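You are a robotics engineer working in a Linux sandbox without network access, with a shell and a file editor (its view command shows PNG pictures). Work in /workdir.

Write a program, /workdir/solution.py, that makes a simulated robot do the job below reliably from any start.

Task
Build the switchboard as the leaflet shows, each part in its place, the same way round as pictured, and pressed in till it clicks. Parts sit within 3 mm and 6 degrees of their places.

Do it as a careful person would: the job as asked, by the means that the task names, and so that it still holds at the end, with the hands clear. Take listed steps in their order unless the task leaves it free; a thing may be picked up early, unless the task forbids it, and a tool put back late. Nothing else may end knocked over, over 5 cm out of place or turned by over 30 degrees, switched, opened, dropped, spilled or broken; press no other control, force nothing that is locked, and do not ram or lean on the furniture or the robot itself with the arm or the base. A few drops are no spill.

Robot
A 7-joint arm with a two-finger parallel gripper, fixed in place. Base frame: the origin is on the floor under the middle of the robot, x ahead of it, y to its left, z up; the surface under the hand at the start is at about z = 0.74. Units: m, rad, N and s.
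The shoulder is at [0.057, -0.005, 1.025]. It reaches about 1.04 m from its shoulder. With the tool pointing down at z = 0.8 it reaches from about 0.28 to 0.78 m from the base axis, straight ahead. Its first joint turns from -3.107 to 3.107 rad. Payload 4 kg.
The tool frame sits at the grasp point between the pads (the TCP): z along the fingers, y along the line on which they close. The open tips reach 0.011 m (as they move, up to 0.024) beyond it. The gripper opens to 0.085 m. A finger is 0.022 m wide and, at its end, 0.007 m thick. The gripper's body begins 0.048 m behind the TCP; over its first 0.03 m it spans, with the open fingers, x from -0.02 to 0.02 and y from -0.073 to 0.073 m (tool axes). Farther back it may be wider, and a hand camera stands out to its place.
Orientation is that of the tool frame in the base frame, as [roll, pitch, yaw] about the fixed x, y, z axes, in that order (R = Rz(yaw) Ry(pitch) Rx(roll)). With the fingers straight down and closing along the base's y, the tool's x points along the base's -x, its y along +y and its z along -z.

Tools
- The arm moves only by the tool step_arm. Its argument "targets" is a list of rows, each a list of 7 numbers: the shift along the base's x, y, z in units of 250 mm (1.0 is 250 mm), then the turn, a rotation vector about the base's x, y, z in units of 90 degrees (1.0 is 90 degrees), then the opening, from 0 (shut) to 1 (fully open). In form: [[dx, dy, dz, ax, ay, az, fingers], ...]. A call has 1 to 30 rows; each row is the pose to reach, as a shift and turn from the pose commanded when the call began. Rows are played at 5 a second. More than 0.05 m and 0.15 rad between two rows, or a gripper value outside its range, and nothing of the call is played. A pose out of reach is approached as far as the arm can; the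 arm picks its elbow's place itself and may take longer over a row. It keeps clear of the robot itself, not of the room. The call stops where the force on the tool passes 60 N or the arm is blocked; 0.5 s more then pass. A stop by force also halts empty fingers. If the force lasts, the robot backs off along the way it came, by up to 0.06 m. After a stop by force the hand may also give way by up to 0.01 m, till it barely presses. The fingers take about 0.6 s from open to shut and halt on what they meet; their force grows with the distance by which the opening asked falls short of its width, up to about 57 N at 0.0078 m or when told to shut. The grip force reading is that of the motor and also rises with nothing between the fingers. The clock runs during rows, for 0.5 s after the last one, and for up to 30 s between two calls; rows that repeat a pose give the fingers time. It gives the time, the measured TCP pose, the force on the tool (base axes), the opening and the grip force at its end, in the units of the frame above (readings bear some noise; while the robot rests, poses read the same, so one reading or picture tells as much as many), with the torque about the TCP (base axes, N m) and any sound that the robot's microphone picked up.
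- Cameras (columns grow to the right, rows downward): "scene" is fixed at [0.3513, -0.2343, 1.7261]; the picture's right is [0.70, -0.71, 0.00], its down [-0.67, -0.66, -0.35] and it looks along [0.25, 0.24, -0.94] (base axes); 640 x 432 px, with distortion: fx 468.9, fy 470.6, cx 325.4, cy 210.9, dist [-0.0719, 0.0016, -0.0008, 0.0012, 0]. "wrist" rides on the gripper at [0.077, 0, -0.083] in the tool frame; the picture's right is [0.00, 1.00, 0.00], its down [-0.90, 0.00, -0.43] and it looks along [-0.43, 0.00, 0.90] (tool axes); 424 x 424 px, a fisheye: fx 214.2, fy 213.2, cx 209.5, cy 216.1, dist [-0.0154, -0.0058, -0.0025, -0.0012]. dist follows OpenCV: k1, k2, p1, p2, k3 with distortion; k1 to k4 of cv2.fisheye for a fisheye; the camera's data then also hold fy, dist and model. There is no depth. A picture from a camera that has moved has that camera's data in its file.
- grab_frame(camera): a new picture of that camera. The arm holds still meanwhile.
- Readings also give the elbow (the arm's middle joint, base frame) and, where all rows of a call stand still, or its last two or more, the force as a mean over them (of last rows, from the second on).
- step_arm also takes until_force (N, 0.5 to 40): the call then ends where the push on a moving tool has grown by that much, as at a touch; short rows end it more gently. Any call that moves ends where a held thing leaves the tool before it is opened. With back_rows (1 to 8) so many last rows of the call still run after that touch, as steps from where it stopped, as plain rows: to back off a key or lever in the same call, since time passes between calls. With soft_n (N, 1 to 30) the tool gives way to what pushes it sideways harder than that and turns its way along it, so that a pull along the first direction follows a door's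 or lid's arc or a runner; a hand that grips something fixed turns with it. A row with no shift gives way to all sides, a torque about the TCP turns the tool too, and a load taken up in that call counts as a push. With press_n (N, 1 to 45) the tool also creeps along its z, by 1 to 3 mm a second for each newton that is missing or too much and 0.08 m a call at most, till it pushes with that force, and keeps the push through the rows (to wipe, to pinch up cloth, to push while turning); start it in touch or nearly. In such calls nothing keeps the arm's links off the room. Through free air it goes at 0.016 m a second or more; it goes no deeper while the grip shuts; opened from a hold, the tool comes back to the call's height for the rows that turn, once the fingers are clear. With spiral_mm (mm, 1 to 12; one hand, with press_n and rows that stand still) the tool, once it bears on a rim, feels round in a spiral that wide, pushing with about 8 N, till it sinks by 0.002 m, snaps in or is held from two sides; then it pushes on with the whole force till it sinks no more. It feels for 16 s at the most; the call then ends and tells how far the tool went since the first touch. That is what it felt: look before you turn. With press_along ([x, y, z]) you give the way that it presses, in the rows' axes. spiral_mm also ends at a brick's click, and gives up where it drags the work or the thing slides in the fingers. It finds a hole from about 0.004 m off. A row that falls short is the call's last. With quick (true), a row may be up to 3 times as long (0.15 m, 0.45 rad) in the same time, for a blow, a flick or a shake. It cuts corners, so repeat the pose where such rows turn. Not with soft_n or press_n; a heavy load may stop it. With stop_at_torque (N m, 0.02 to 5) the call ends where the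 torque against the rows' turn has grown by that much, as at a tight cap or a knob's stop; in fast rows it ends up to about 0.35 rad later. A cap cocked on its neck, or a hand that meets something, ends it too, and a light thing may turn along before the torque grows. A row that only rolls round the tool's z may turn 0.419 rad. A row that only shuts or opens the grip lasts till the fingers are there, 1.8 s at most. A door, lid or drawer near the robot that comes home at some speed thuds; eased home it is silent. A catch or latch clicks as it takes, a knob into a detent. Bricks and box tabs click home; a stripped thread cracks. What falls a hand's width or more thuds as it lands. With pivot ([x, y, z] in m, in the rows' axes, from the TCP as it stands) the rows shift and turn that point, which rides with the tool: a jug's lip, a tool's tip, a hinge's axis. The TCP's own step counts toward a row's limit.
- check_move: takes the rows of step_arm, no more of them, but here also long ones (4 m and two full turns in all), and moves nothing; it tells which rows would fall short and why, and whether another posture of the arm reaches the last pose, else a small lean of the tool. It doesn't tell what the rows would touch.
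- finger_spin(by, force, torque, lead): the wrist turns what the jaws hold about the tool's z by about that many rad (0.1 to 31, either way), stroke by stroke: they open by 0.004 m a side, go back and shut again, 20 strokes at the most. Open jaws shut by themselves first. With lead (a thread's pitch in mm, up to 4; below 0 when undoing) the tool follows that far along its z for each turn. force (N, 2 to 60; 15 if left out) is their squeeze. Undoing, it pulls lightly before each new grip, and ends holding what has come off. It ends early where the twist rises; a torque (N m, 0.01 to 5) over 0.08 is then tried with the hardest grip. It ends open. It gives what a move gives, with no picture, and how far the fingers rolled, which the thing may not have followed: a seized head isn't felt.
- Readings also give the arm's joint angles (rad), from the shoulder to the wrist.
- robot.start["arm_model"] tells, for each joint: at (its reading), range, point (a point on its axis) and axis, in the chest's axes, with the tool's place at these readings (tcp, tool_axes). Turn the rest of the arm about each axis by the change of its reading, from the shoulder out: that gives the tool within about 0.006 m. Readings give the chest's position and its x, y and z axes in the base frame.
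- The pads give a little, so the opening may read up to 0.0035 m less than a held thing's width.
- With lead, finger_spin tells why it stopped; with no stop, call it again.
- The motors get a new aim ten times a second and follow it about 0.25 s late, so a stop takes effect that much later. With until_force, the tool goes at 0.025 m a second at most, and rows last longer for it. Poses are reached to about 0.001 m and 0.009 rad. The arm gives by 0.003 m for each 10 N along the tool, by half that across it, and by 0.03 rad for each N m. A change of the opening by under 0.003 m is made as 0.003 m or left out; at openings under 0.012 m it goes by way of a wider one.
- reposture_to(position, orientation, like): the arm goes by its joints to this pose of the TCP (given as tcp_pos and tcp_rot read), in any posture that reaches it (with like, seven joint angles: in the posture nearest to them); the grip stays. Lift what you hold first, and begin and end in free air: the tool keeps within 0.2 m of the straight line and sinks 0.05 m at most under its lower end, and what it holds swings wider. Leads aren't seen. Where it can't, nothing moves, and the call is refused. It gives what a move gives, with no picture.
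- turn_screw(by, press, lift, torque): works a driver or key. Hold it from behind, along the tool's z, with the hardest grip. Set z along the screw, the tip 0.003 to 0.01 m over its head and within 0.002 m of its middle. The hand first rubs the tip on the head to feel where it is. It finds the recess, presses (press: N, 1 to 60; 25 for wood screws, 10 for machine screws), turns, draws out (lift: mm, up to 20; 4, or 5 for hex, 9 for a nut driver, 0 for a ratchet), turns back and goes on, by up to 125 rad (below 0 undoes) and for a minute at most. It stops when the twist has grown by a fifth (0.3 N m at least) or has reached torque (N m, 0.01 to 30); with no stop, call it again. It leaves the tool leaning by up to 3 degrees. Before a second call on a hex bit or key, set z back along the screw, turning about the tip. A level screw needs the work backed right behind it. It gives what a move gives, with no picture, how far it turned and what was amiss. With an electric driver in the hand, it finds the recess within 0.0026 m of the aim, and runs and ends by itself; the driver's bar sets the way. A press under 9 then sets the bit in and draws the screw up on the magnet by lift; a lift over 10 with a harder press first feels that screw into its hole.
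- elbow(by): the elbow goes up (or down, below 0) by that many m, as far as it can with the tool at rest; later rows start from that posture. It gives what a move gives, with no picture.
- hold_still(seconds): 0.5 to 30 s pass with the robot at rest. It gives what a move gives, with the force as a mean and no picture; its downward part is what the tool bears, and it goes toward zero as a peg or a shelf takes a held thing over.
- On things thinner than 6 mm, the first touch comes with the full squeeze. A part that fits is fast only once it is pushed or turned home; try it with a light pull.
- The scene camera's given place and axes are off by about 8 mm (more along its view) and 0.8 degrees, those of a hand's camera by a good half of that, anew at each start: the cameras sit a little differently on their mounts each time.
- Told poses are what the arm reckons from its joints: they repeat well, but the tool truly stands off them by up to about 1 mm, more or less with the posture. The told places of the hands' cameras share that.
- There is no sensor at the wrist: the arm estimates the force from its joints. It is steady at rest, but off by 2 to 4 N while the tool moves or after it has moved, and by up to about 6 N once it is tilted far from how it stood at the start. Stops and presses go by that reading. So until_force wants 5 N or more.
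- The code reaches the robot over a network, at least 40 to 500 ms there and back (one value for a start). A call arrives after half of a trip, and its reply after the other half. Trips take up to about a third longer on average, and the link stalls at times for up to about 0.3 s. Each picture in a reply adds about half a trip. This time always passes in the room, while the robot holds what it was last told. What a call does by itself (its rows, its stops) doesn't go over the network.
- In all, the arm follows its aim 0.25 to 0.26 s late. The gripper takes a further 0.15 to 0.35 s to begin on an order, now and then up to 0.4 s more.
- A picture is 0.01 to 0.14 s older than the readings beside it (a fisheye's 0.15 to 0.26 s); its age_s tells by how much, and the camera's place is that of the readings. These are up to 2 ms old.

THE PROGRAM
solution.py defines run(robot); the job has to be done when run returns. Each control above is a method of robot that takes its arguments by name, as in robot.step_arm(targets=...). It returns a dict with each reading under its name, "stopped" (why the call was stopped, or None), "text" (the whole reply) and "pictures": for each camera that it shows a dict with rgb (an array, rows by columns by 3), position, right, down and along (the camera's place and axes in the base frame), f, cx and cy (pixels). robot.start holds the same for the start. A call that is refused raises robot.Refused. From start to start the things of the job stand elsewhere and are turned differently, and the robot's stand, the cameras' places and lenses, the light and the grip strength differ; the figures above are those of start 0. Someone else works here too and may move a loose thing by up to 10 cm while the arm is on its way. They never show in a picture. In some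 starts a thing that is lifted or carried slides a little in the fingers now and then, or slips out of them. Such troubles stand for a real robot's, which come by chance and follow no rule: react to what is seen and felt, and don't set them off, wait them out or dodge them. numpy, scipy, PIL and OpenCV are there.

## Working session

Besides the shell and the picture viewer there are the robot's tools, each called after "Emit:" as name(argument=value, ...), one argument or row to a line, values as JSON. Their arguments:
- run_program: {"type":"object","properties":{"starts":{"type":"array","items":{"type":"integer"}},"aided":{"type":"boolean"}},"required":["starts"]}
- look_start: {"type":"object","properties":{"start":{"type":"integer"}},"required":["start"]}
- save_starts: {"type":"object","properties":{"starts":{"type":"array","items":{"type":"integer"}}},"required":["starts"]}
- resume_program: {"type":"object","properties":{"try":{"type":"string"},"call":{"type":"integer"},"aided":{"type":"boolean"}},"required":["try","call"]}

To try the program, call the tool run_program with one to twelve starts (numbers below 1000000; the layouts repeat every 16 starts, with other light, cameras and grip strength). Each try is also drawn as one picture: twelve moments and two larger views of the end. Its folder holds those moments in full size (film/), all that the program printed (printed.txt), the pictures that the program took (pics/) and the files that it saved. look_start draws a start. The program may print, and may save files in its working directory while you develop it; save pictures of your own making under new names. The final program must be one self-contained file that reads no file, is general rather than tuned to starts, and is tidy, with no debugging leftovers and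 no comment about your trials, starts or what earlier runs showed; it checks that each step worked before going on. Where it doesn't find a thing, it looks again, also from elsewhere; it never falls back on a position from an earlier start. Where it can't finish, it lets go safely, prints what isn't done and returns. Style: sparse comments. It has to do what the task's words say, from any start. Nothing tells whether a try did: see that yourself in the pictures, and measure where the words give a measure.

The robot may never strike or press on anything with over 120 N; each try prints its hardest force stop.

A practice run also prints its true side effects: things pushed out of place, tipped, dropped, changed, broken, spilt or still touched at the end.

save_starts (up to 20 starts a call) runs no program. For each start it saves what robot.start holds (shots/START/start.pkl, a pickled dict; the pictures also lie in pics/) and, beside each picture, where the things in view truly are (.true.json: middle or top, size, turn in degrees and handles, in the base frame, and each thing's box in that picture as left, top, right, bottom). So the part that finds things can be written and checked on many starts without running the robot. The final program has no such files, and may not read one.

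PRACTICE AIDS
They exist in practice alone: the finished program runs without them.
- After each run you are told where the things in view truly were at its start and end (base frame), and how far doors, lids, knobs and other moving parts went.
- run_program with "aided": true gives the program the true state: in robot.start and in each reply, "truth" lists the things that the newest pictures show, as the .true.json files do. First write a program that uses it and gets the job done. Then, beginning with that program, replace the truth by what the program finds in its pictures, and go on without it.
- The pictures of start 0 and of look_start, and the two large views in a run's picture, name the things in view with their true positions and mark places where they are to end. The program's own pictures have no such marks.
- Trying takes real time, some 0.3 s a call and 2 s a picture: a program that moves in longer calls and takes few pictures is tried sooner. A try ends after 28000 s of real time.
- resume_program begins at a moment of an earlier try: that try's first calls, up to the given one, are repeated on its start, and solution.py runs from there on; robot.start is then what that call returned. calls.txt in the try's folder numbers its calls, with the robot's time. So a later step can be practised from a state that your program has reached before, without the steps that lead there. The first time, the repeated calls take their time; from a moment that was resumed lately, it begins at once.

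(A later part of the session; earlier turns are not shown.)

Emit:
run_program(
  starts=[42,23,36,19,17,25,27,29],
  aided=true,
)

```text
start 42: the program ran to its end; ended at 1489 s after 725 calls; force stops 1, the hardest at 60 N; side effects: none; picture: runs/019_start42/film.png
truly, at the start (base frame, m): module frame middle [0.549, -0.009, 0.754], turned -87.0 degrees; light switch module middle [0.715, 0.306, 0.751], turned -76.0 degrees; light switch module middle [0.626, 0.315, 0.751], turned 103.0 degrees; light switch module middle [0.73, 0.006, 0.751], turned -177.0 degrees; light switch module middle [0.9, -0.208, 0.751], turned 170.0 degrees; fan dimmer module middle [0.711, 0.175, 0.761], turned 130.0 degrees; pilot lamp module middle [0.805, 0.409, 0.751], turned -138.0 degrees; fuse module middle [0.728, -0.271, 0.751], turned -7.0 degrees; bell push module middle [0.665, -0.023, 0.751], turned 2.0 degrees; light switch module middle [0.688, -0.155, 0.751], turned 131.0 degrees; socket module middle [0.699, 0.083, 0.756], turned -174.0 degrees; dimmer knob middle [0.784, -0.207, 0.747], turned 139.0 degrees; cover plate middle [0.545, -0.223, 0.754], turned -95.0 degrees; plate rest middle [0.549, -0.009, 0.745], turned -87.0 degrees; inlet elbow middle [0.517, 0.382, 0.77], turned -90.0 degrees
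truly, at the end (base frame, m): module frame middle [0.575, 0.2, 0.781], turned -90.0 degrees; light switch module middle [0.341, 0.238, 0.756], turned -121.0 degrees; light switch module middle [0.611, 0.257, 0.783], turned -90.0 degrees; light switch module middle [0.611, 0.212, 0.783], turned -90.0 degrees; light switch module middle [0.421, 0.204, 0.751], turned 126.0 degrees; fan dimmer module middle [0.711, 0.175, 0.761], turned 130.0 degrees; pilot lamp module middle [0.805, 0.409, 0.751], turned -138.0 degrees; fuse module middle [0.728, -0.271, 0.751], turned -7.0 degrees; bell push module middle [0.665, -0.023, 0.751], turned 2.0 degrees; light switch module middle [0.611, 0.234, 0.783], turned -90.0 degrees; socket module middle [0.699, 0.083, 0.756], turned -174.0 degrees; dimmer knob middle [0.784, -0.207, 0.747], turned 139.0 degrees; cover plate middle [0.545, -0.223, 0.754], turned -95.0 degrees; plate rest middle [0.549, -0.009, 0.745], turned -87.0 degrees; plate rest middle [0.545, -0.223, 0.745], turned -95.0 degrees; inlet elbow middle [0.517, 0.382, 0.77], turned -90.0 degrees
frame: clicked in
switch: clicked in
trying again: the switch does not go in
trying again: the switch is no longer there
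trying again: the switch does not go in
switch: clicked in
switch: clicked in
trying again: the part left the fingers
trying again: the switch is no longer there
stopped: the switch could not be built in
not done: switch, dimmer, bell push, fuse, lamp, socket, switch, cover, knob
robot 1488s real 1354s cpu 222s pics 174 rss 359

start 23: the program ran to its end; ended at 2235 s after 985 calls; force stops 1, the hardest at 60 N; side effects: none; picture: runs/019_start23/film.png
truly, at the start (base frame, m): module frame middle [0.486, -0.074, 0.751], turned 159.0 degrees; light switch module middle [0.808, 0.249, 0.751], turned -114.0 degrees; light switch module middle [0.737, 0.144, 0.751], turned -51.0 degrees; light switch module middle [0.713, -0.212, 0.751], turned 116.0 degrees; light switch module middle [0.766, -0.322, 0.751], turned 42.0 degrees; fan dimmer module middle [0.867, -0.314, 0.761], turned -20.0 degrees; pilot lamp module middle [0.67, 0.117, 0.751], turned -172.0 degrees; fuse module middle [0.703, -0.098, 0.751], turned 146.0 degrees; bell push module middle [0.699, -0.156, 0.757], turned -94.0 degrees; light switch module middle [0.666, -0.332, 0.751], turned -122.0 degrees; socket module middle [0.728, -0.02, 0.756], turned -27.0 degrees; dimmer knob middle [0.742, -0.402, 0.747], turned -117.0 degrees; cover plate middle [0.463, -0.277, 0.754], turned -91.0 degrees; plate rest middle [0.561, -0.119, 0.745], turned -110.0 degrees; inlet elbow middle [0.517, 0.282, 0.77], turned -90.0 degrees; filter spout middle [0.623, 0.273, 0.828], turned -90.0 degrees
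truly, at the end (base frame, m): module frame middle [0.575, 0.1, 0.781], turned -90.0 degrees; light switch module middle [0.539, 0.089, 0.783], turned -90.0 degrees; light switch module middle [0.611, 0.111, 0.783], turned -90.0 degrees; light switch module middle [0.611, 0.156, 0.783], turned -90.0 degrees; light switch module middle [0.611, 0.089, 0.783], turned -90.0 degrees; fan dimmer module middle [0.611, 0.055, 0.786], turned -90.0 degrees; pilot lamp module middle [0.539, 0.157, 0.782], turned -90.0 degrees; fuse module middle [0.539, 0.134, 0.782], turned 90.0 degrees; bell push module middle [0.539, 0.112, 0.783], turned -90.0 degrees; light switch module middle [0.611, 0.134, 0.783], turned -90.0 degrees; socket module middle [0.539, 0.055, 0.781], turned -90.0 degrees; dimmer knob middle [0.421, 0.104, 0.752], turned -156.0 degrees; cover plate middle [0.575, 0.1, 0.789], turned -90.0 degrees; plate rest middle [0.561, -0.119, 0.745], turned -110.0 degrees; inlet elbow middle [0.517, 0.282, 0.77], turned -90.0 degrees; filter spout middle [0.623, 0.273, 0.828], turned -90.0 degrees
frame: clicked in
trying again: the part left the fingers
switch: clicked in
switch: clicked in
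switch: clicked in
switch: clicked in
dimmer: clicked in
trying again: the bell push did not click
bell push: clicked in
trying again: the part left the fingers
fuse: clicked in
lamp: clicked in
socket: clicked in
switch: clicked in
cover: clicked in
trying again: the part left the fingers
stopped: the knob could not be built in
not done: knob
robot 2235s real 2061s cpu 339s pics 198 rss 418

start 36: the program ran to its end; ended at 1043 s after 551 calls; force stops 0; side effects: none; picture: runs/019_start36/film.png
truly, at the start (base frame, m): module frame middle [0.539, -0.11, 0.754], turned 66.0 degrees; light switch module middle [0.674, 0.207, 0.751], turned 24.0 degrees; light switch module middle [0.791, 0.255, 0.751], turned -131.0 degrees; light switch module middle [0.724, -0.079, 0.751], turned 51.0 degrees; light switch module middle [0.697, -0.204, 0.751], turned 82.0 degrees; fan dimmer module middle [0.7, -0.323, 0.761], turned -69.0 degrees; pilot lamp module middle [0.716, 0.137, 0.751], turned -15.0 degrees; fuse module middle [0.715, 0.068, 0.751], turned -78.0 degrees; bell push module middle [0.742, -0.143, 0.757], turned -96.0 degrees; light switch module middle [0.877, -0.303, 0.751], turned -13.0 degrees; socket module middle [0.693, -0.007, 0.756], turned -111.0 degrees; dimmer knob middle [0.857, -0.371, 0.747], turned -179.0 degrees; cover plate middle [0.548, -0.341, 0.754], turned 82.0 degrees; plate rest middle [0.563, -0.118, 0.745], turned -93.0 degrees; inlet elbow middle [0.517, 0.282, 0.77], turned -90.0 degrees; filter spout middle [0.623, 0.273, 0.828], turned -90.0 degrees
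truly, at the end (base frame, m): module frame middle [0.575, 0.1, 0.781], turned -90.0 degrees; light switch module middle [0.611, 0.156, 0.783], turned -90.0 degrees; light switch module middle [0.611, 0.089, 0.783], turned -90.0 degrees; light switch module middle [0.611, 0.111, 0.783], turned -90.0 degrees; light switch module middle [0.611, 0.134, 0.783], turned -90.0 degrees; fan dimmer module middle [0.611, 0.055, 0.787], turned -90.0 degrees; pilot lamp module middle [0.539, 0.156, 0.782], turned 90.0 degrees; fuse module middle [0.539, 0.134, 0.782], turned 90.0 degrees; bell push module middle [0.539, 0.111, 0.783], turned -90.0 degrees; light switch module middle [0.539, 0.089, 0.783], turned -90.0 degrees; socket module middle [0.539, 0.055, 0.781], turned -90.0 degrees; dimmer knob middle [0.611, 0.055, 0.806], turned 132.0 degrees; cover plate middle [0.575, 0.1, 0.789], turned 90.0 degrees; plate rest middle [0.563, -0.118, 0.745], turned -93.0 degrees; inlet elbow middle [0.517, 0.282, 0.77], turned -90.0 degrees; filter spout middle [0.623, 0.273, 0.828], turned -90.0 degrees
frame: clicked in
switch: clicked in
switch: clicked in
switch: clicked in
switch: clicked in
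dimmer: clicked in
bell push: clicked in
fuse: clicked in
lamp: clicked in
socket: clicked in
switch: clicked in
cover: clicked in
knob: clicked in
robot 1043s real 1009s cpu 106s pics 91 rss 290

start 19: the program ran to its end; ended at 1231 s after 607 calls; force stops 0; side effects: none; picture: runs/019_start19/film.png
truly, at the start (base frame, m): module frame middle [0.474, -0.089, 0.751], turned 170.0 degrees; light switch module middle [0.729, 0.135, 0.757], turned -86.0 degrees; light switch module middle [0.682, -0.029, 0.751], turned 70.0 degrees; light switch module middle [0.742, -0.148, 0.751], turned -39.0 degrees; light switch module middle [0.705, -0.421, 0.751], turned 72.0 degrees; fan dimmer module middle [0.738, 0.072, 0.761], turned -60.0 degrees; pilot lamp module middle [0.71, 0.222, 0.751], turned 95.0 degrees; fuse module middle [0.72, 0.277, 0.751], turned 66.0 degrees; bell push module middle [0.818, -0.292, 0.751], turned 123.0 degrees; light switch module middle [0.717, -0.295, 0.751], turned 66.0 degrees; socket module middle [0.791, 0.266, 0.756], turned 65.0 degrees; dimmer knob middle [0.888, -0.301, 0.747], turned -76.0 degrees; cover plate middle [0.541, -0.334, 0.754], turned 16.0 degrees; plate rest middle [0.572, -0.32, 0.745], turned -90.0 degrees; plate rest middle [0.553, -0.13, 0.745], turned -99.0 degrees
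truly, at the end (base frame, m): module frame middle [0.575, 0.1, 0.781], turned -90.0 degrees; light switch module middle [0.611, 0.134, 0.783], turned -90.0 degrees; light switch module middle [0.611, 0.156, 0.783], turned -90.0 degrees; light switch module middle [0.611, 0.111, 0.783], turned -90.0 degrees; light switch module middle [0.538, 0.089, 0.783], turned -90.0 degrees; fan dimmer module middle [0.611, 0.055, 0.786], turned 90.0 degrees; pilot lamp module middle [0.539, 0.157, 0.782], turned -90.0 degrees; fuse module middle [0.539, 0.134, 0.782], turned -90.0 degrees; bell push module middle [0.538, 0.112, 0.783], turned -90.0 degrees; light switch module middle [0.611, 0.089, 0.783], turned -90.0 degrees; socket module middle [0.539, 0.055, 0.781], turned -90.0 degrees; dimmer knob middle [0.611, 0.055, 0.805], turned 31.0 degrees; cover plate middle [0.575, 0.1, 0.789], turned -90.0 degrees; plate rest middle [0.553, -0.13, 0.745], turned -99.0 degrees; inlet elbow middle [0.517, 0.282, 0.77], turned -90.0 degrees; filter spout middle [0.623, 0.273, 0.828], turned -90.0 degrees
frame: clicked in
switch: clicked in
switch: clicked in
switch: clicked in
switch: clicked in
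dimmer: clicked in
bell push: clicked in
fuse: clicked in
lamp: clicked in
socket: clicked in
switch: clicked in
cover: clicked in
knob: clicked in
robot 1231s real 1171s cpu 106s pics 97 rss 286

start 17: the program ran to its end; ended at 1210 s after 584 calls; force stops 2, the hardest at 60 N; side effects: none; picture: runs/019_start17/film.png
truly, at the start (base frame, m): module frame middle [0.468, -0.091, 0.751], turned 178.0 degrees; light switch module middle [0.756, 0.241, 0.751], turned -10.0 degrees; light switch module middle [0.675, 0.181, 0.751], turned -88.0 degrees; light switch module middle [0.656, -0.063, 0.757], turned -102.0 degrees; light switch module middle [0.669, -0.352, 0.751], turned -104.0 degrees; fan dimmer module middle [0.742, -0.212, 0.761], turned -14.0 degrees; pilot lamp module middle [0.743, 0.132, 0.751], turned -143.0 degrees; fuse module middle [0.737, -0.056, 0.757], turned -64.0 degrees; bell push module middle [0.636, -0.144, 0.751], turned 84.0 degrees; light switch module middle [0.804, -0.382, 0.751], turned 172.0 degrees; socket module middle [0.681, 0.019, 0.756], turned -150.0 degrees; dimmer knob middle [0.735, -0.297, 0.747], turned -24.0 degrees; cover plate middle [0.477, -0.342, 0.75], turned 169.0 degrees; plate rest middle [0.546, -0.32, 0.745], turned -97.0 degrees; plate rest middle [0.506, -0.114, 0.745], turned -105.0 degrees
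truly, at the end (base frame, m): module frame middle [0.575, 0.1, 0.781], turned -90.0 degrees; light switch module middle [0.611, 0.089, 0.783], turned -90.0 degrees; light switch module middle [0.611, 0.134, 0.783], turned -90.0 degrees; light switch module middle [0.611, 0.156, 0.783], turned -90.0 degrees; light switch module middle [0.611, 0.111, 0.783], turned -90.0 degrees; fan dimmer module middle [0.611, 0.055, 0.786], turned -90.0 degrees; pilot lamp module middle [0.539, 0.156, 0.782], turned 90.0 degrees; fuse module middle [0.539, 0.134, 0.782], turned 90.0 degrees; bell push module middle [0.539, 0.111, 0.783], turned -90.0 degrees; light switch module middle [0.539, 0.089, 0.783], turned -90.0 degrees; socket module middle [0.539, 0.055, 0.781], turned -90.0 degrees; dimmer knob middle [0.611, 0.055, 0.805], turned 126.0 degrees; cover plate middle [0.575, 0.1, 0.789], turned 90.0 degrees; plate rest middle [0.506, -0.114, 0.745], turned -105.0 degrees; inlet elbow middle [0.517, 0.282, 0.77], turned -90.0 degrees; filter spout middle [0.623, 0.273, 0.828], turned -90.0 degrees
frame: clicked in
switch: clicked in
switch: clicked in
switch: clicked in
switch: clicked in
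dimmer: clicked in
bell push: clicked in
fuse: clicked in
lamp: clicked in
socket: clicked in
trying again: the switch does not go in
switch: clicked in
cover: clicked in
knob: clicked in
robot 1210s real 1183s cpu 102s pics 103 rss 267

start 25: the program ran to its end; ended at 1533 s after 770 calls; force stops 0; side effects: none; picture: runs/019_start25/film.png
truly, at the start (base frame, m): module frame middle [0.554, 0.005, 0.754], turned -91.0 degrees; light switch module middle [0.76, 0.019, 0.751], turned -173.0 degrees; light switch module middle [0.712, 0.294, 0.751], turned 149.0 degrees; light switch module middle [0.715, 0.076, 0.751], turned -89.0 degrees; light switch module middle [0.735, -0.223, 0.757], turned -53.0 degrees; fan dimmer module middle [0.74, -0.119, 0.761], turned -69.0 degrees; pilot lamp module middle [0.698, 0.216, 0.751], turned -84.0 degrees; fuse module middle [0.719, 0.129, 0.751], turned 90.0 degrees; bell push module middle [0.759, -0.307, 0.751], turned 167.0 degrees; light switch module middle [0.68, -0.005, 0.751], turned 177.0 degrees; socket module middle [0.8, 0.376, 0.756], turned -148.0 degrees; dimmer knob middle [0.633, -0.292, 0.747], turned 23.0 degrees; cover plate middle [0.428, -0.216, 0.753], turned 179.0 degrees; plate rest middle [0.509, -0.224, 0.745], turned -104.0 degrees; plate rest middle [0.554, 0.005, 0.745], turned -91.0 degrees
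truly, at the end (base frame, m): light switch module middle [0.611, 0.211, 0.783], turned -90.0 degrees; light switch module middle [0.539, 0.189, 0.783], turned -90.0 degrees; light switch module middle [0.611, 0.234, 0.783], turned -90.0 degrees; light switch module middle [0.611, 0.189, 0.783], turned -90.0 degrees; fan dimmer module middle [0.611, 0.155, 0.786], turned 90.0 degrees; pilot lamp module middle [0.539, 0.257, 0.782], turned 90.0 degrees; fuse module middle [0.539, 0.234, 0.782], turned -90.0 degrees; bell push module middle [0.539, 0.212, 0.783], turned -90.0 degrees; light switch module middle [0.611, 0.256, 0.783], turned -90.0 degrees; socket module middle [0.539, 0.155, 0.781], turned -91.0 degrees; dimmer knob middle [0.596, 0.093, 0.753], turned -156.0 degrees; cover plate middle [0.575, 0.2, 0.789], turned 90.0 degrees; switchboard leaflet middle [0.884, 0.06, 0.873], turned -90.0 degrees; plate rest middle [0.553, 0.003, 0.745], turned -91.0 degrees; filter spout middle [0.623, 0.373, 0.828], turned -90.0 degrees; fitting stand middle [0.585, 0.373, 0.752], turned -90.0 degrees
frame: clicked in
trying again: the switch is no longer there
switch: clicked in
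switch: clicked in
trying again: the part left the fingers
switch: clicked in
switch: clicked in
dimmer: clicked in
bell push: clicked in
fuse: clicked in
trying again: the lamp is no longer there
trying again: the lamp is no longer there
trying again: the lamp is no longer there
lamp: clicked in
socket: clicked in
switch: clicked in
cover: clicked in
trying again: the knob did not click
trying again: the knob is no longer there
too many searches
robot 1533s real 1379s cpu 192s pics 185 rss 462

start 27: the program ran to its end; ended at 1053 s after 543 calls; force stops 0; side effects: none; picture: runs/019_start27/film.png
truly, at the start (base frame, m): module frame middle [0.559, 0.002, 0.754], turned 94.0 degrees; light switch module middle [0.766, 0.337, 0.751], turned -150.0 degrees; light switch module middle [0.719, 0.21, 0.751], turned 116.0 degrees; light switch module middle [0.76, 0.006, 0.751], turned -178.0 degrees; light switch module middle [0.691, -0.084, 0.751], turned 47.0 degrees; fan dimmer module middle [0.683, -0.173, 0.761], turned -85.0 degrees; pilot lamp module middle [0.738, 0.272, 0.751], turned -99.0 degrees; fuse module middle [0.727, 0.058, 0.757], turned -80.0 degrees; bell push module middle [0.69, -0.01, 0.751], turned 111.0 degrees; light switch module middle [0.692, -0.253, 0.751], turned 35.0 degrees; socket module middle [0.714, 0.119, 0.756], turned 137.0 degrees; dimmer knob middle [0.832, -0.213, 0.747], turned -47.0 degrees; cover plate middle [0.445, -0.233, 0.749], turned 146.0 degrees; plate rest middle [0.572, -0.01, 0.745], turned -90.0 degrees; plate rest middle [0.572, -0.22, 0.745], turned -90.0 degrees
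truly, at the end (base frame, m): light switch module middle [0.539, 0.189, 0.783], turned -90.0 degrees; light switch module middle [0.611, 0.211, 0.783], turned -90.0 degrees; light switch module middle [0.611, 0.189, 0.783], turned -90.0 degrees; light switch module middle [0.612, 0.256, 0.783], turned -90.0 degrees; fan dimmer module middle [0.611, 0.155, 0.787], turned 90.0 degrees; pilot lamp module middle [0.539, 0.256, 0.782], turned -90.0 degrees; fuse module middle [0.539, 0.234, 0.782], turned -90.0 degrees; bell push module middle [0.539, 0.211, 0.783], turned -90.0 degrees; light switch module middle [0.611, 0.234, 0.783], turned -90.0 degrees; socket module middle [0.539, 0.155, 0.781], turned -90.0 degrees; dimmer knob middle [0.611, 0.155, 0.806], turned 130.0 degrees; cover plate middle [0.575, 0.2, 0.789], turned 90.0 degrees; plate rest middle [0.572, -0.01, 0.745], turned -90.0 degrees; plate rest middle [0.572, -0.22, 0.745], turned -90.0 degrees; inlet elbow middle [0.517, 0.382, 0.77], turned -90.0 degrees
frame: clicked in
switch: clicked in
switch: clicked in
switch: clicked in
switch: clicked in
dimmer: clicked in
bell push: clicked in
fuse: clicked in
lamp: clicked in
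socket: clicked in
switch: clicked in
cover: clicked in
knob: clicked in
robot 1053s real 1009s cpu 94s pics 87 rss 321

start 29: the program ran to its end; ended at 940 s after 484 calls; force stops 1, the hardest at 60 N; side effects: none; picture: runs/019_start29/film.png
truly, at the start (base frame, m): module frame middle [0.469, -0.106, 0.751], turned -81.0 degrees; light switch module middle [0.763, 0.249, 0.751], turned 72.0 degrees; light switch module middle [0.729, 0.071, 0.751], turned -108.0 degrees; light switch module middle [0.705, -0.161, 0.757], turned -113.0 degrees; light switch module middle [0.7, -0.298, 0.757], turned -58.0 degrees; fan dimmer module middle [0.807, -0.406, 0.761], turned 0.0 degrees; pilot lamp module middle [0.699, 0.204, 0.751], turned -177.0 degrees; fuse module middle [0.731, -0.047, 0.757], turned -86.0 degrees; bell push module middle [0.698, 0.137, 0.751], turned 131.0 degrees; light switch module middle [0.682, -0.235, 0.751], turned -11.0 degrees; socket module middle [0.725, 0.005, 0.756], turned -86.0 degrees; dimmer knob middle [0.847, -0.312, 0.747], turned 140.0 degrees; cover plate middle [0.491, -0.333, 0.752], turned -103.0 degrees; inlet elbow middle [0.517, 0.282, 0.77], turned -90.0 degrees; filter housing middle [0.51, 0.359, 0.79], turned 90.0 degrees; filter housing middle [0.597, 0.359, 0.79], turned 90.0 degrees
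truly, at the end (base frame, m): light switch module middle [0.539, 0.089, 0.783], turned -90.0 degrees; light switch module middle [0.611, 0.111, 0.783], turned -90.0 degrees; light switch module middle [0.611, 0.134, 0.783], turned -90.0 degrees; light switch module middle [0.611, 0.089, 0.783], turned -90.0 degrees; fan dimmer module middle [0.611, 0.055, 0.786], turned -90.0 degrees; pilot lamp module middle [0.539, 0.156, 0.782], turned -90.0 degrees; fuse module middle [0.539, 0.134, 0.782], turned -90.0 degrees; bell push module middle [0.539, 0.111, 0.783], turned -90.0 degrees; light switch module middle [0.611, 0.156, 0.783], turned -90.0 degrees; socket module middle [0.539, 0.055, 0.781], turned -90.0 degrees; dimmer knob middle [0.611, 0.055, 0.805], turned 76.0 degrees; cover plate middle [0.575, 0.1, 0.789], turned -90.0 degrees; plate rest middle [0.572, -0.11, 0.745], turned -90.0 degrees; inlet elbow middle [0.517, 0.282, 0.77], turned -90.0 degrees; filter spout middle [0.623, 0.273, 0.828], turned -90.0 degrees; fitting stand middle [0.585, 0.273, 0.752], turned -90.0 degrees
frame: clicked in
switch: clicked in
switch: clicked in
switch: clicked in
switch: clicked in
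dimmer: clicked in
bell push: clicked in
fuse: clicked in
lamp: clicked in
socket: clicked in
switch: clicked in
cover: clicked in
knob: clicked in
robot 940s real 911s cpu 87s pics 78 rss 290
```

```bash
cd /workdir; ls; wc -l src/*.py; cat src/i_job.py
```

```text
__pycache__
build.sh
cal.pkl
cam.py
collect_tail.py
data.py
debug_tail.py
dev.py
drift.py
ed.py
exp_press.py
kin.py
lib.py
m1.pkl
m2.pkl
m2.py
m3.py
meas.py
mk.sh
o1.txt
o2.txt
pics
rooms.pkl
runs
shots
solution.py
src
stand.pkl
start0
stat.pkl
t1.py
t_cal.py
t_dim.py
t_find.py
t_ill.py
t_k.py
t_k2.py
t_k3.py
t_map.py
t_moved.py
t_none.py
t_plan.py
t_r.py
t_refit.py
t_room.py
t_sp.py
t_st.py
t_st2.py
t_stat.py
t_v.py
t_w.py
tf.sh
things.pkl
tr.sh
util_head.py
v
  106 src/a_geometry.py
  185 src/b_arm.py
  212 src/c_models.py
  274 src/d_vision.py
  124 src/e_room.py
  195 src/f_search.py
  153 src/g_routes.py
  159 src/h_grips.py
  383 src/i_job.py
 1791 total


# ---------------------------------------------------------------- the job

# The leaflet's steps in their order, with each part's place in the frame of the box.
STEPS = [('frame', (0, 0, 37)),
         *[('switch', (column, ROW, 25)) for column in COLUMNS],
         ('dimmer', (WIDE_COLUMN, ROW, 25)),
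         ('bell push', (COLUMNS[2], -ROW, 25)), ('fuse', (COLUMNS[1], -ROW, 25)), ('lamp', (COLUMNS[0], -ROW, 25)),
         ('socket', (WIDE_COLUMN, -ROW, 25)), ('switch', (COLUMNS[3], -ROW, 25)),
         ('cover', (0, 0, 45)),
         ('knob', (WIDE_COLUMN, ROW, 57))]
# Heights over its place: where a part is looked at, where it first meets the board, and where it is well entered.
DESCENTS = {'frame': (30, 8, 4), 'cover': (35, 15, 10.5), 'knob': (30, 10, 4)}
MODULE_DESCENT = 47, 20, 12
HOME = pose((450, 30, 1020), tool_axes(180))


class Lost(Trouble):
    """A part is not where it was last seen."""


def lies_in(thing, seat):
    """Whether a part has entered its place the right way round."""
    seat = nearest_pose(thing.kind, seat, thing.frame)
    shift = thing.frame[:3, 3] - seat[:3, 3]
    return np.hypot(*shift[:2]) < 4 and shift[2] < DESCENTS.get(thing.kind, MODULE_DESCENT)[2] and gap(thing.frame, seat)[1] < 12


class Job:
    def __init__(self, robot):
        self.robot, self.arm = robot, Arm(robot)
        self.pilot = Pilot(self.arm)
        self.planner = Planner(self.pilot)
        self.mount = Mount(robot.start['pictures']['wrist'], self.arm.tcp)
        self.room = None
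        self.board, self.loose, self.missed = [], [], []
        self.held = self.in_hand = None
        self.surveys = self.done = self.presses = 0

    def others(self, thing=None):
        return [other for other in self.board + self.loose if other is not thing]

    def obstacles(self, target=None):
        return Obstacles(self.room, self.others(target), target if target is not self.held else None)

    def seat(self):
        return self.board[0].frame @ pose(STEPS[self.done][1])

    def look(self):
        reply = self.robot.grab_frame(camera='wrist')
        self.arm.listen(reply)
        return View(reply['pictures']['wrist'], self.arm.width, self.mount)

    def tour(self, stations):
        """Pictures from those of the camera's places, yaws and tilts that the arm gets to."""
        views, obstacles = [], self.obstacles()
        for place, yaw, tilt in stations:
            axes = tool_axes(yaw, tilt)
            goal = pose(place - axes @ self.mount.told[:3, 3], axes)
            lowest = apply(goal, np.vstack(hand_points(round(FULL_OPENING))))[:, 2].min()
            with suppress(Trouble):
                self.pilot.travel(shifted(goal, Z * max(TABLE + TALLEST + 12 - lowest, 0)), obstacles)
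                if self.arm.opening < FULL_OPENING:
                    self.arm.fingers(FULL_OPENING)
                views.append(self.look())
        return views

    def view_table(self):
        """Two rows of pictures along the table, each time from other places."""
        change = (0, 1, -1)[self.surveys % 3]
        self.surveys += 1
        ys = np.linspace(self.room.right + 150, 400 + 30 * change, 5)
        places = [(min(730, np.sqrt(800 ** 2 - y * y)) - 30 * abs(change), y) for y in ys]
        places += [(480 + 40 * change, y) for y in np.linspace(ys[-1], ys[0], 4)]
        return self.tour([(np.array([x, y, TABLE + 310 - 20 * abs(change)]), 180 + heading((700, y)) + 30 * change, -10)
                          for x, y in places])

    def view_box(self):
        rim = spot(self.pilot.box, [0, 0, 45])
        return self.tour([(rim - 220 * tool_axes(yaw, tilt) @ turn(Y, -37) @ Z, yaw, tilt)
                          for yaw, tilt in ((90, 20), (130, -25), (180, -20), (230, 10), (280, -20), (310, 20))])

    def prepare(self):
        """Maps the room, and finds the box, the camera's true place and the parts."""
        self.arm.reposture(HOME, self.arm.kinematics.solve(HOME[None], 0.0)[0][0])
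        views = [self.look()]
        self.room = Room(views)
        for _ in range(3):
            views = views[:1] + self.view_table()
            self.room = Room(views)
            boxes = discover(['box'], views, [], self.room, np.zeros_like(self.room.heights), self.room.open)
            if boxes:
                break
        else:
            raise Trouble('the box was not found')
        box = Thing('box', pose((*boxes[0].frame[:2, 3], TABLE), turn(Z, heading(boxes[0].frame[:, 0]))))
        self.pilot.box = box.frame
        close = self.view_box()
        views += close
        self.mount.calibrate(box, close + views[:1])
        for view in views:
            view.mount(self.mount)
        face_gland(box, views)
        self.pilot.box, self.board, self.room = box.frame, [box], Room(views)
        self.take_stock(views)

    def take_stock(self, views):
        """Finds the parts that are not yet built in, and measures what else is on the table."""
        room, wanted = self.room, [kind for kind, _ in STEPS[self.done:]]
        hints = self.loose + [Thing(wanted[0], shifted(self.seat(), Z * height)) for height in (1, 7)]
        self.loose = []
        for kind in (kind for kind in PLATES if kind in wanted):
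            self.loose += discover([kind], views, self.others(), room, surface(self.board) + 8, room.open, hints)[:1]
        floor = surface(self.others())
        found = discover([kind for kind in SMALL if kind in wanted], views, self.others(), room, floor,
                         (room.low | (floor > 0)) & (GROUND[..., 1] < 520), hints)
        for thing in found:
            if sum(other.kind == thing.kind for other in self.loose) < wanted.count(thing.kind):
                come_to_rest(thing)
                self.loose.append(thing)
        room.measure(views, self.others())

    def search(self):
        views = self.view_table() + self.view_box()
        if len(views) > 5:
            self.take_stock(views)

    def locate(self, thing):
        """Takes a close look at a loose part and corrects its pose."""
        view, others = self.look(), self.others(thing)
        view.explain(others)
        near = [other for other in others if np.linalg.norm(other.middle - thing.middle) < 150]
        place, frame, match = thing.middle, thing.frame, thing.match
        if refit(thing, view, near):
            return
        if match > 0.65 and any(np.linalg.norm(place - other) < 6 for other in self.missed):
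            # It was found here again after such a look, so it is only hard to see from this side.
            thing.frame, thing.match = frame, match
            return
        self.missed.append(place)
        self.loose.remove(thing)
        raise Lost(f'the {thing.kind} is no longer there')

    def reach(self, thing, grip):
        """Brings the fingers to a part; False if a closer look calls for another plan."""
        arm = self.arm
        if abs(arm.opening - grip.opening) > 1:
            arm.fingers(grip.opening)
        planned = thing.frame @ grip.tool
        try:
            self.pilot.travel(backed_off(planned), self.obstacles(thing), then=[planned])
        except NoWay:
            self.planner.failed.append(planned)
            return False
        self.locate(thing)
        grasp = thing.frame @ grip.tool
        distance, angle = gap(grasp, planned)
        if distance > 12 or angle > 15:
            return False
        if distance > 2 and np.isinf(self.planner.costs([grip], thing.frame, self.obstacles(thing))[0]):
            return False
        arm.play([backed_off(grasp, share) for share in (0.9, 0.6)])
        if grip.width and arm.feel(grasp) and gap(grasp, arm.tcp)[0] > 3:
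            self.planner.failed.append(grasp)
            self.withdraw()
            raise Lost(f'something is in the way to the {thing.kind}')
        return True

    def withdraw(self):
        self.arm.play([backed_off(self.arm.aim, share) for share in (0.3, 0.6, 1)])

    def pick(self, thing, grip):
        """Grips a part and lifts it; False if a closer look calls for another plan."""
        arm = self.arm
        if not self.reach(thing, grip):
            return False
        frame, grasp = thing.frame, thing.frame @ grip.tool
        try:
            self.locate(thing)
            distance, angle = gap(thing.frame @ grip.tool, grasp)
            if distance > 7 or angle > 12:
                return False
            thing.frame = frame
            arm.fingers(0)
            if not (0.6 * grip.width if grip.skew else grip.width - 4.5) < arm.width < grip.width + 3:
                arm.fingers(grip.opening)
                self.planner.failed.append(grasp)
                raise Lost(f'the grip on the {thing.kind} failed')
            self.in_hand = inverse(arm.tcp) @ thing.frame
            self.in_hand[1, 3] = inverse(grip.tool)[1, 3]
            self.held, arm.holding = thing, True
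            return True
        finally:
            self.withdraw()

    def carry(self, goal, then):
        load = apply(self.in_hand, self.held.model.points[::3])
        self.pilot.travel(goal, self.obstacles(self.held), load, [then])

    def lay(self, rest, opening):
        """Puts the held part down at a resting pose."""
        arm, goal = self.arm, rest @ inverse(self.in_hand)
        self.carry(backed_off(goal), goal)
        arm.play([backed_off(goal, 0.6)])
        if arm.feel(shifted(goal, -Z)) and arm.tcp[2, 3] > goal[2, 3] + 12:
            self.room.avoid(spot(rest, self.held.model.middle))
            self.withdraw()
            raise Trouble('something is in the way on the table')
        thing = self.let_go(opening)
        if abs(thing.frame[2, 2] - rest[2, 2]) > 0.5:
            thing.lead = 0.0
        thing.frame = rest
        self.withdraw()

    def let_go(self, opening):
        thing, self.held = self.held, None
        self.arm.fingers(opening)
        return thing

    def drag(self, thing, grip, goal):
        """Slides a part over the table under the shut fingers."""
        arm, shift = self.arm, goal[:3, 3] - thing.frame[:3, 3]
        if not self.reach(thing, grip):
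            return
        try:
            arm.feel(shifted(thing.frame @ grip.tool, -2 * Z), 5)
            arm.push(8, line(arm.aim, shifted(arm.aim, shift), 6))
            thing.frame = shifted(thing.frame, shift)
        finally:
            self.withdraw()

    def aim(self, seat):
        """From one picture of the held part over the board: its place, and the tool's pose that puts it there."""
        arm, thing, view = self.arm, self.held, self.look()
        fixed = self.board[1:] or self.board
        thing.frame = arm.tcp @ self.in_hand
        view.explain(self.others(thing))
        if not refit_held(thing, view, arm.tcp):
            raise Trouble(f'the {thing.kind} does not sit well in the fingers')
        self.in_hand = inverse(arm.tcp) @ thing.frame
        motion = fit_edges(fixed, [view], seat, [1.5, 1.5, 0.5, 0.1, 0.1, 0.3], (3, 2, 1.5), [thing])[0]
        seat = nearest_pose(thing.kind, motion @ seat, thing.frame)
        return seat, seat @ inverse(self.in_hand)

    def insert(self, seat, grip):
        """Lowers the held part into its place and lets it go."""
        arm, kind = self.arm, self.held.kind
        hover, entry, entered = DESCENTS.get(kind, MODULE_DESCENT)
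        goal = seat @ inverse(self.in_hand)
        for attempt in range(5):
            self.carry(shifted(goal, Z * hover), goal)
            seen, goal = self.aim(seat)
            distance, angle = gap(shifted(goal, Z * hover), arm.tcp)
            if abs(goal[:3, 1] @ seat[:3, 0]) > 0.5 and kind != 'knob' or goal[2, 2] > -0.9:
                break
            if distance > 10 or angle > 8:
                continue
            arm.play([shifted(goal, Z * height) for height in (hover - 5, (hover + entry) / 2, entry + 5, entry + 5)])
            arm.feel(goal)
            if arm.tcp[2, 3] - goal[2, 3] > entered:
                arm.push(10, **{'spiral_mm': 4} if attempt > 1 and kind != 'cover' else {'soft_n': 1})
            if arm.tcp[2, 3] - goal[2, 3] <= entered:
                self.let_go(min(grip.opening, grip.width + 6.5)).frame = seen
                arm.play([shifted(arm.aim, Z * height) for height in (12, 30)])
                return
            arm.play([shifted(arm.aim, Z * height) for height in (5, 25)])
            if kind == 'dimmer' and attempt > 0:
                # Its cap is square but its body is not.
                self.in_hand, self.held.lead = self.in_hand @ pose(axes=turn(Z, 90)), 0.04
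                break
        raise Trouble(f'the {kind} does not go in')

    def press(self, thing):
        """Presses on top of a part till it clicks, and makes sure that it has gone down."""
        arm = self.arm
        opening, top = (20, 32) if thing.kind == 'dimmer' else (0, min(thing.model.high[2], 33.6))
        yaw = heading(thing.frame[:, 0]) if thing.kind != 'knob' else yaw_and_lean(arm.aim)[0]
        yaw += 180 * (abs(wrap(yaw_and_lean(arm.aim)[0] - yaw)) > 90)
        goal = pose(spot(thing.frame, [0, 0, top + tip(opening)]), tool_axes(yaw))
        arm.fingers(opening)
        self.pilot.travel(shifted(goal, Z * 30), self.obstacles(), then=[goal])
        try:
            arm.play([shifted(goal, Z * 16)])
            arm.feel(shifted(goal, -Z))
            self.presses += 1
            for force in 20, 30, 38, 45, None:
                if force:
                    arm.push(force, [arm.aim] * 9, soft_n=1)
                else:
                    arm.send([shifted(arm.aim, -Z * depth) for depth in (1, 2, 3, 3)])
                height = arm.tcp[2, 3] - goal[2, 3]
                if arm.clicks and height < 2.5:
                    return
            if self.presses < 2 or abs(height + 0.5) > 1:
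                raise Lost(f'the {thing.kind} did not click')
            print(f'the {thing.kind} is fully down, but no click was heard')
        finally:
            arm.play([shifted(goal, Z * height) for height in (10, 40)])

    def choose(self, kind, seat):
        """The part to move next and the plan for it; this may be a part that is in the way."""
        parts = sorted((thing for thing in self.loose if thing.kind == kind),
                       key=lambda thing: (thing.match < 0.55, thing.top < TABLE + 46, np.hypot(*thing.middle[:2])))
        if not parts:
            raise Lost(f'no {kind} was found')
        for thing in parts:
            if plan := self.planner.plan(thing, seat, self.obstacles(thing)):
                return thing, *plan
        for other in sorted(self.loose, key=lambda other: np.linalg.norm(other.middle - parts[0].middle))[1:4]:
            if other.kind in SMALL and (plan := self.planner.fetch(other, self.obstacles(other))):
                return other, *plan
        raise Lost(f'the {kind} is out of reach')

    def advance(self, kind, seat):
        """Makes one move towards having a part of this kind in its place; tells whether it is there."""
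        thing = next((thing for thing in self.loose if thing.kind == kind and lies_in(thing, seat)), None)
        if thing is None or self.presses > 2:
            self.presses = self.arm.clicks = 0
            thing, grip, goal, final = self.choose(kind, seat)
            if not grip.width:
                self.drag(thing, grip, goal)
                return False
            if not self.pick(thing, grip):
                return False
            if not final:
                self.lay(goal, grip.opening)
                return False
            self.insert(goal, grip)
        else:
            thing.frame = nearest_pose(kind, seat, thing.frame)
        self.press(thing)
        thing.frame = nearest_pose(kind, seat, thing.frame)
        self.loose.remove(thing)
        self.board.append(thing)
        return True

    def put_down(self):
        """Frees the hand of what it holds, on a clear spot of the table."""
        if self.held is not None and self.arm.holding:
            axes = (self.arm.tcp @ self.in_hand)[:3, :3]
            for rest in self.planner.resting_poses(self.held.kind, [axes], self.obstacles(self.held)):
                try:
                    return self.lay(rest, min(self.arm.width + 12, FULL_OPENING))
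                except Trouble as trouble:
                    print('could not put it down there:', trouble)
                    if not self.arm.holding:
                        break
        with suppress(Trouble):
            if self.arm.holding:
                self.arm.feel(shifted(self.arm.aim, Z * (TABLE + 30 - self.arm.aim[2, 3])))
        if self.held is not None:
            self.let_go(self.arm.width + 7)

    def build(self):
        for kind, _ in STEPS:
            self.presses = self.arm.clicks = 0
            self.missed.clear()
            for _ in range(20):
                try:
                    if self.advance(kind, self.seat()):
                        break
                except Trouble as trouble:
                    print('trying again:', trouble)
                    self.put_down()
                    self.search()
            else:
                raise Trouble(f'the {kind} could not be built in')
            print(f'{kind}: clicked in')
            self.done += 1


def run(robot):
    job = Job(robot)
    try:
        job.prepare()
        job.build()
    except Trouble as trouble:
        print('stopped:', trouble)
    if job.done < len(STEPS):
        print('not done:', ', '.join(kind for kind, _ in STEPS[job.done:]))
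    with suppress(Trouble):
        job.pilot.travel(HOME, job.obstacles())
```

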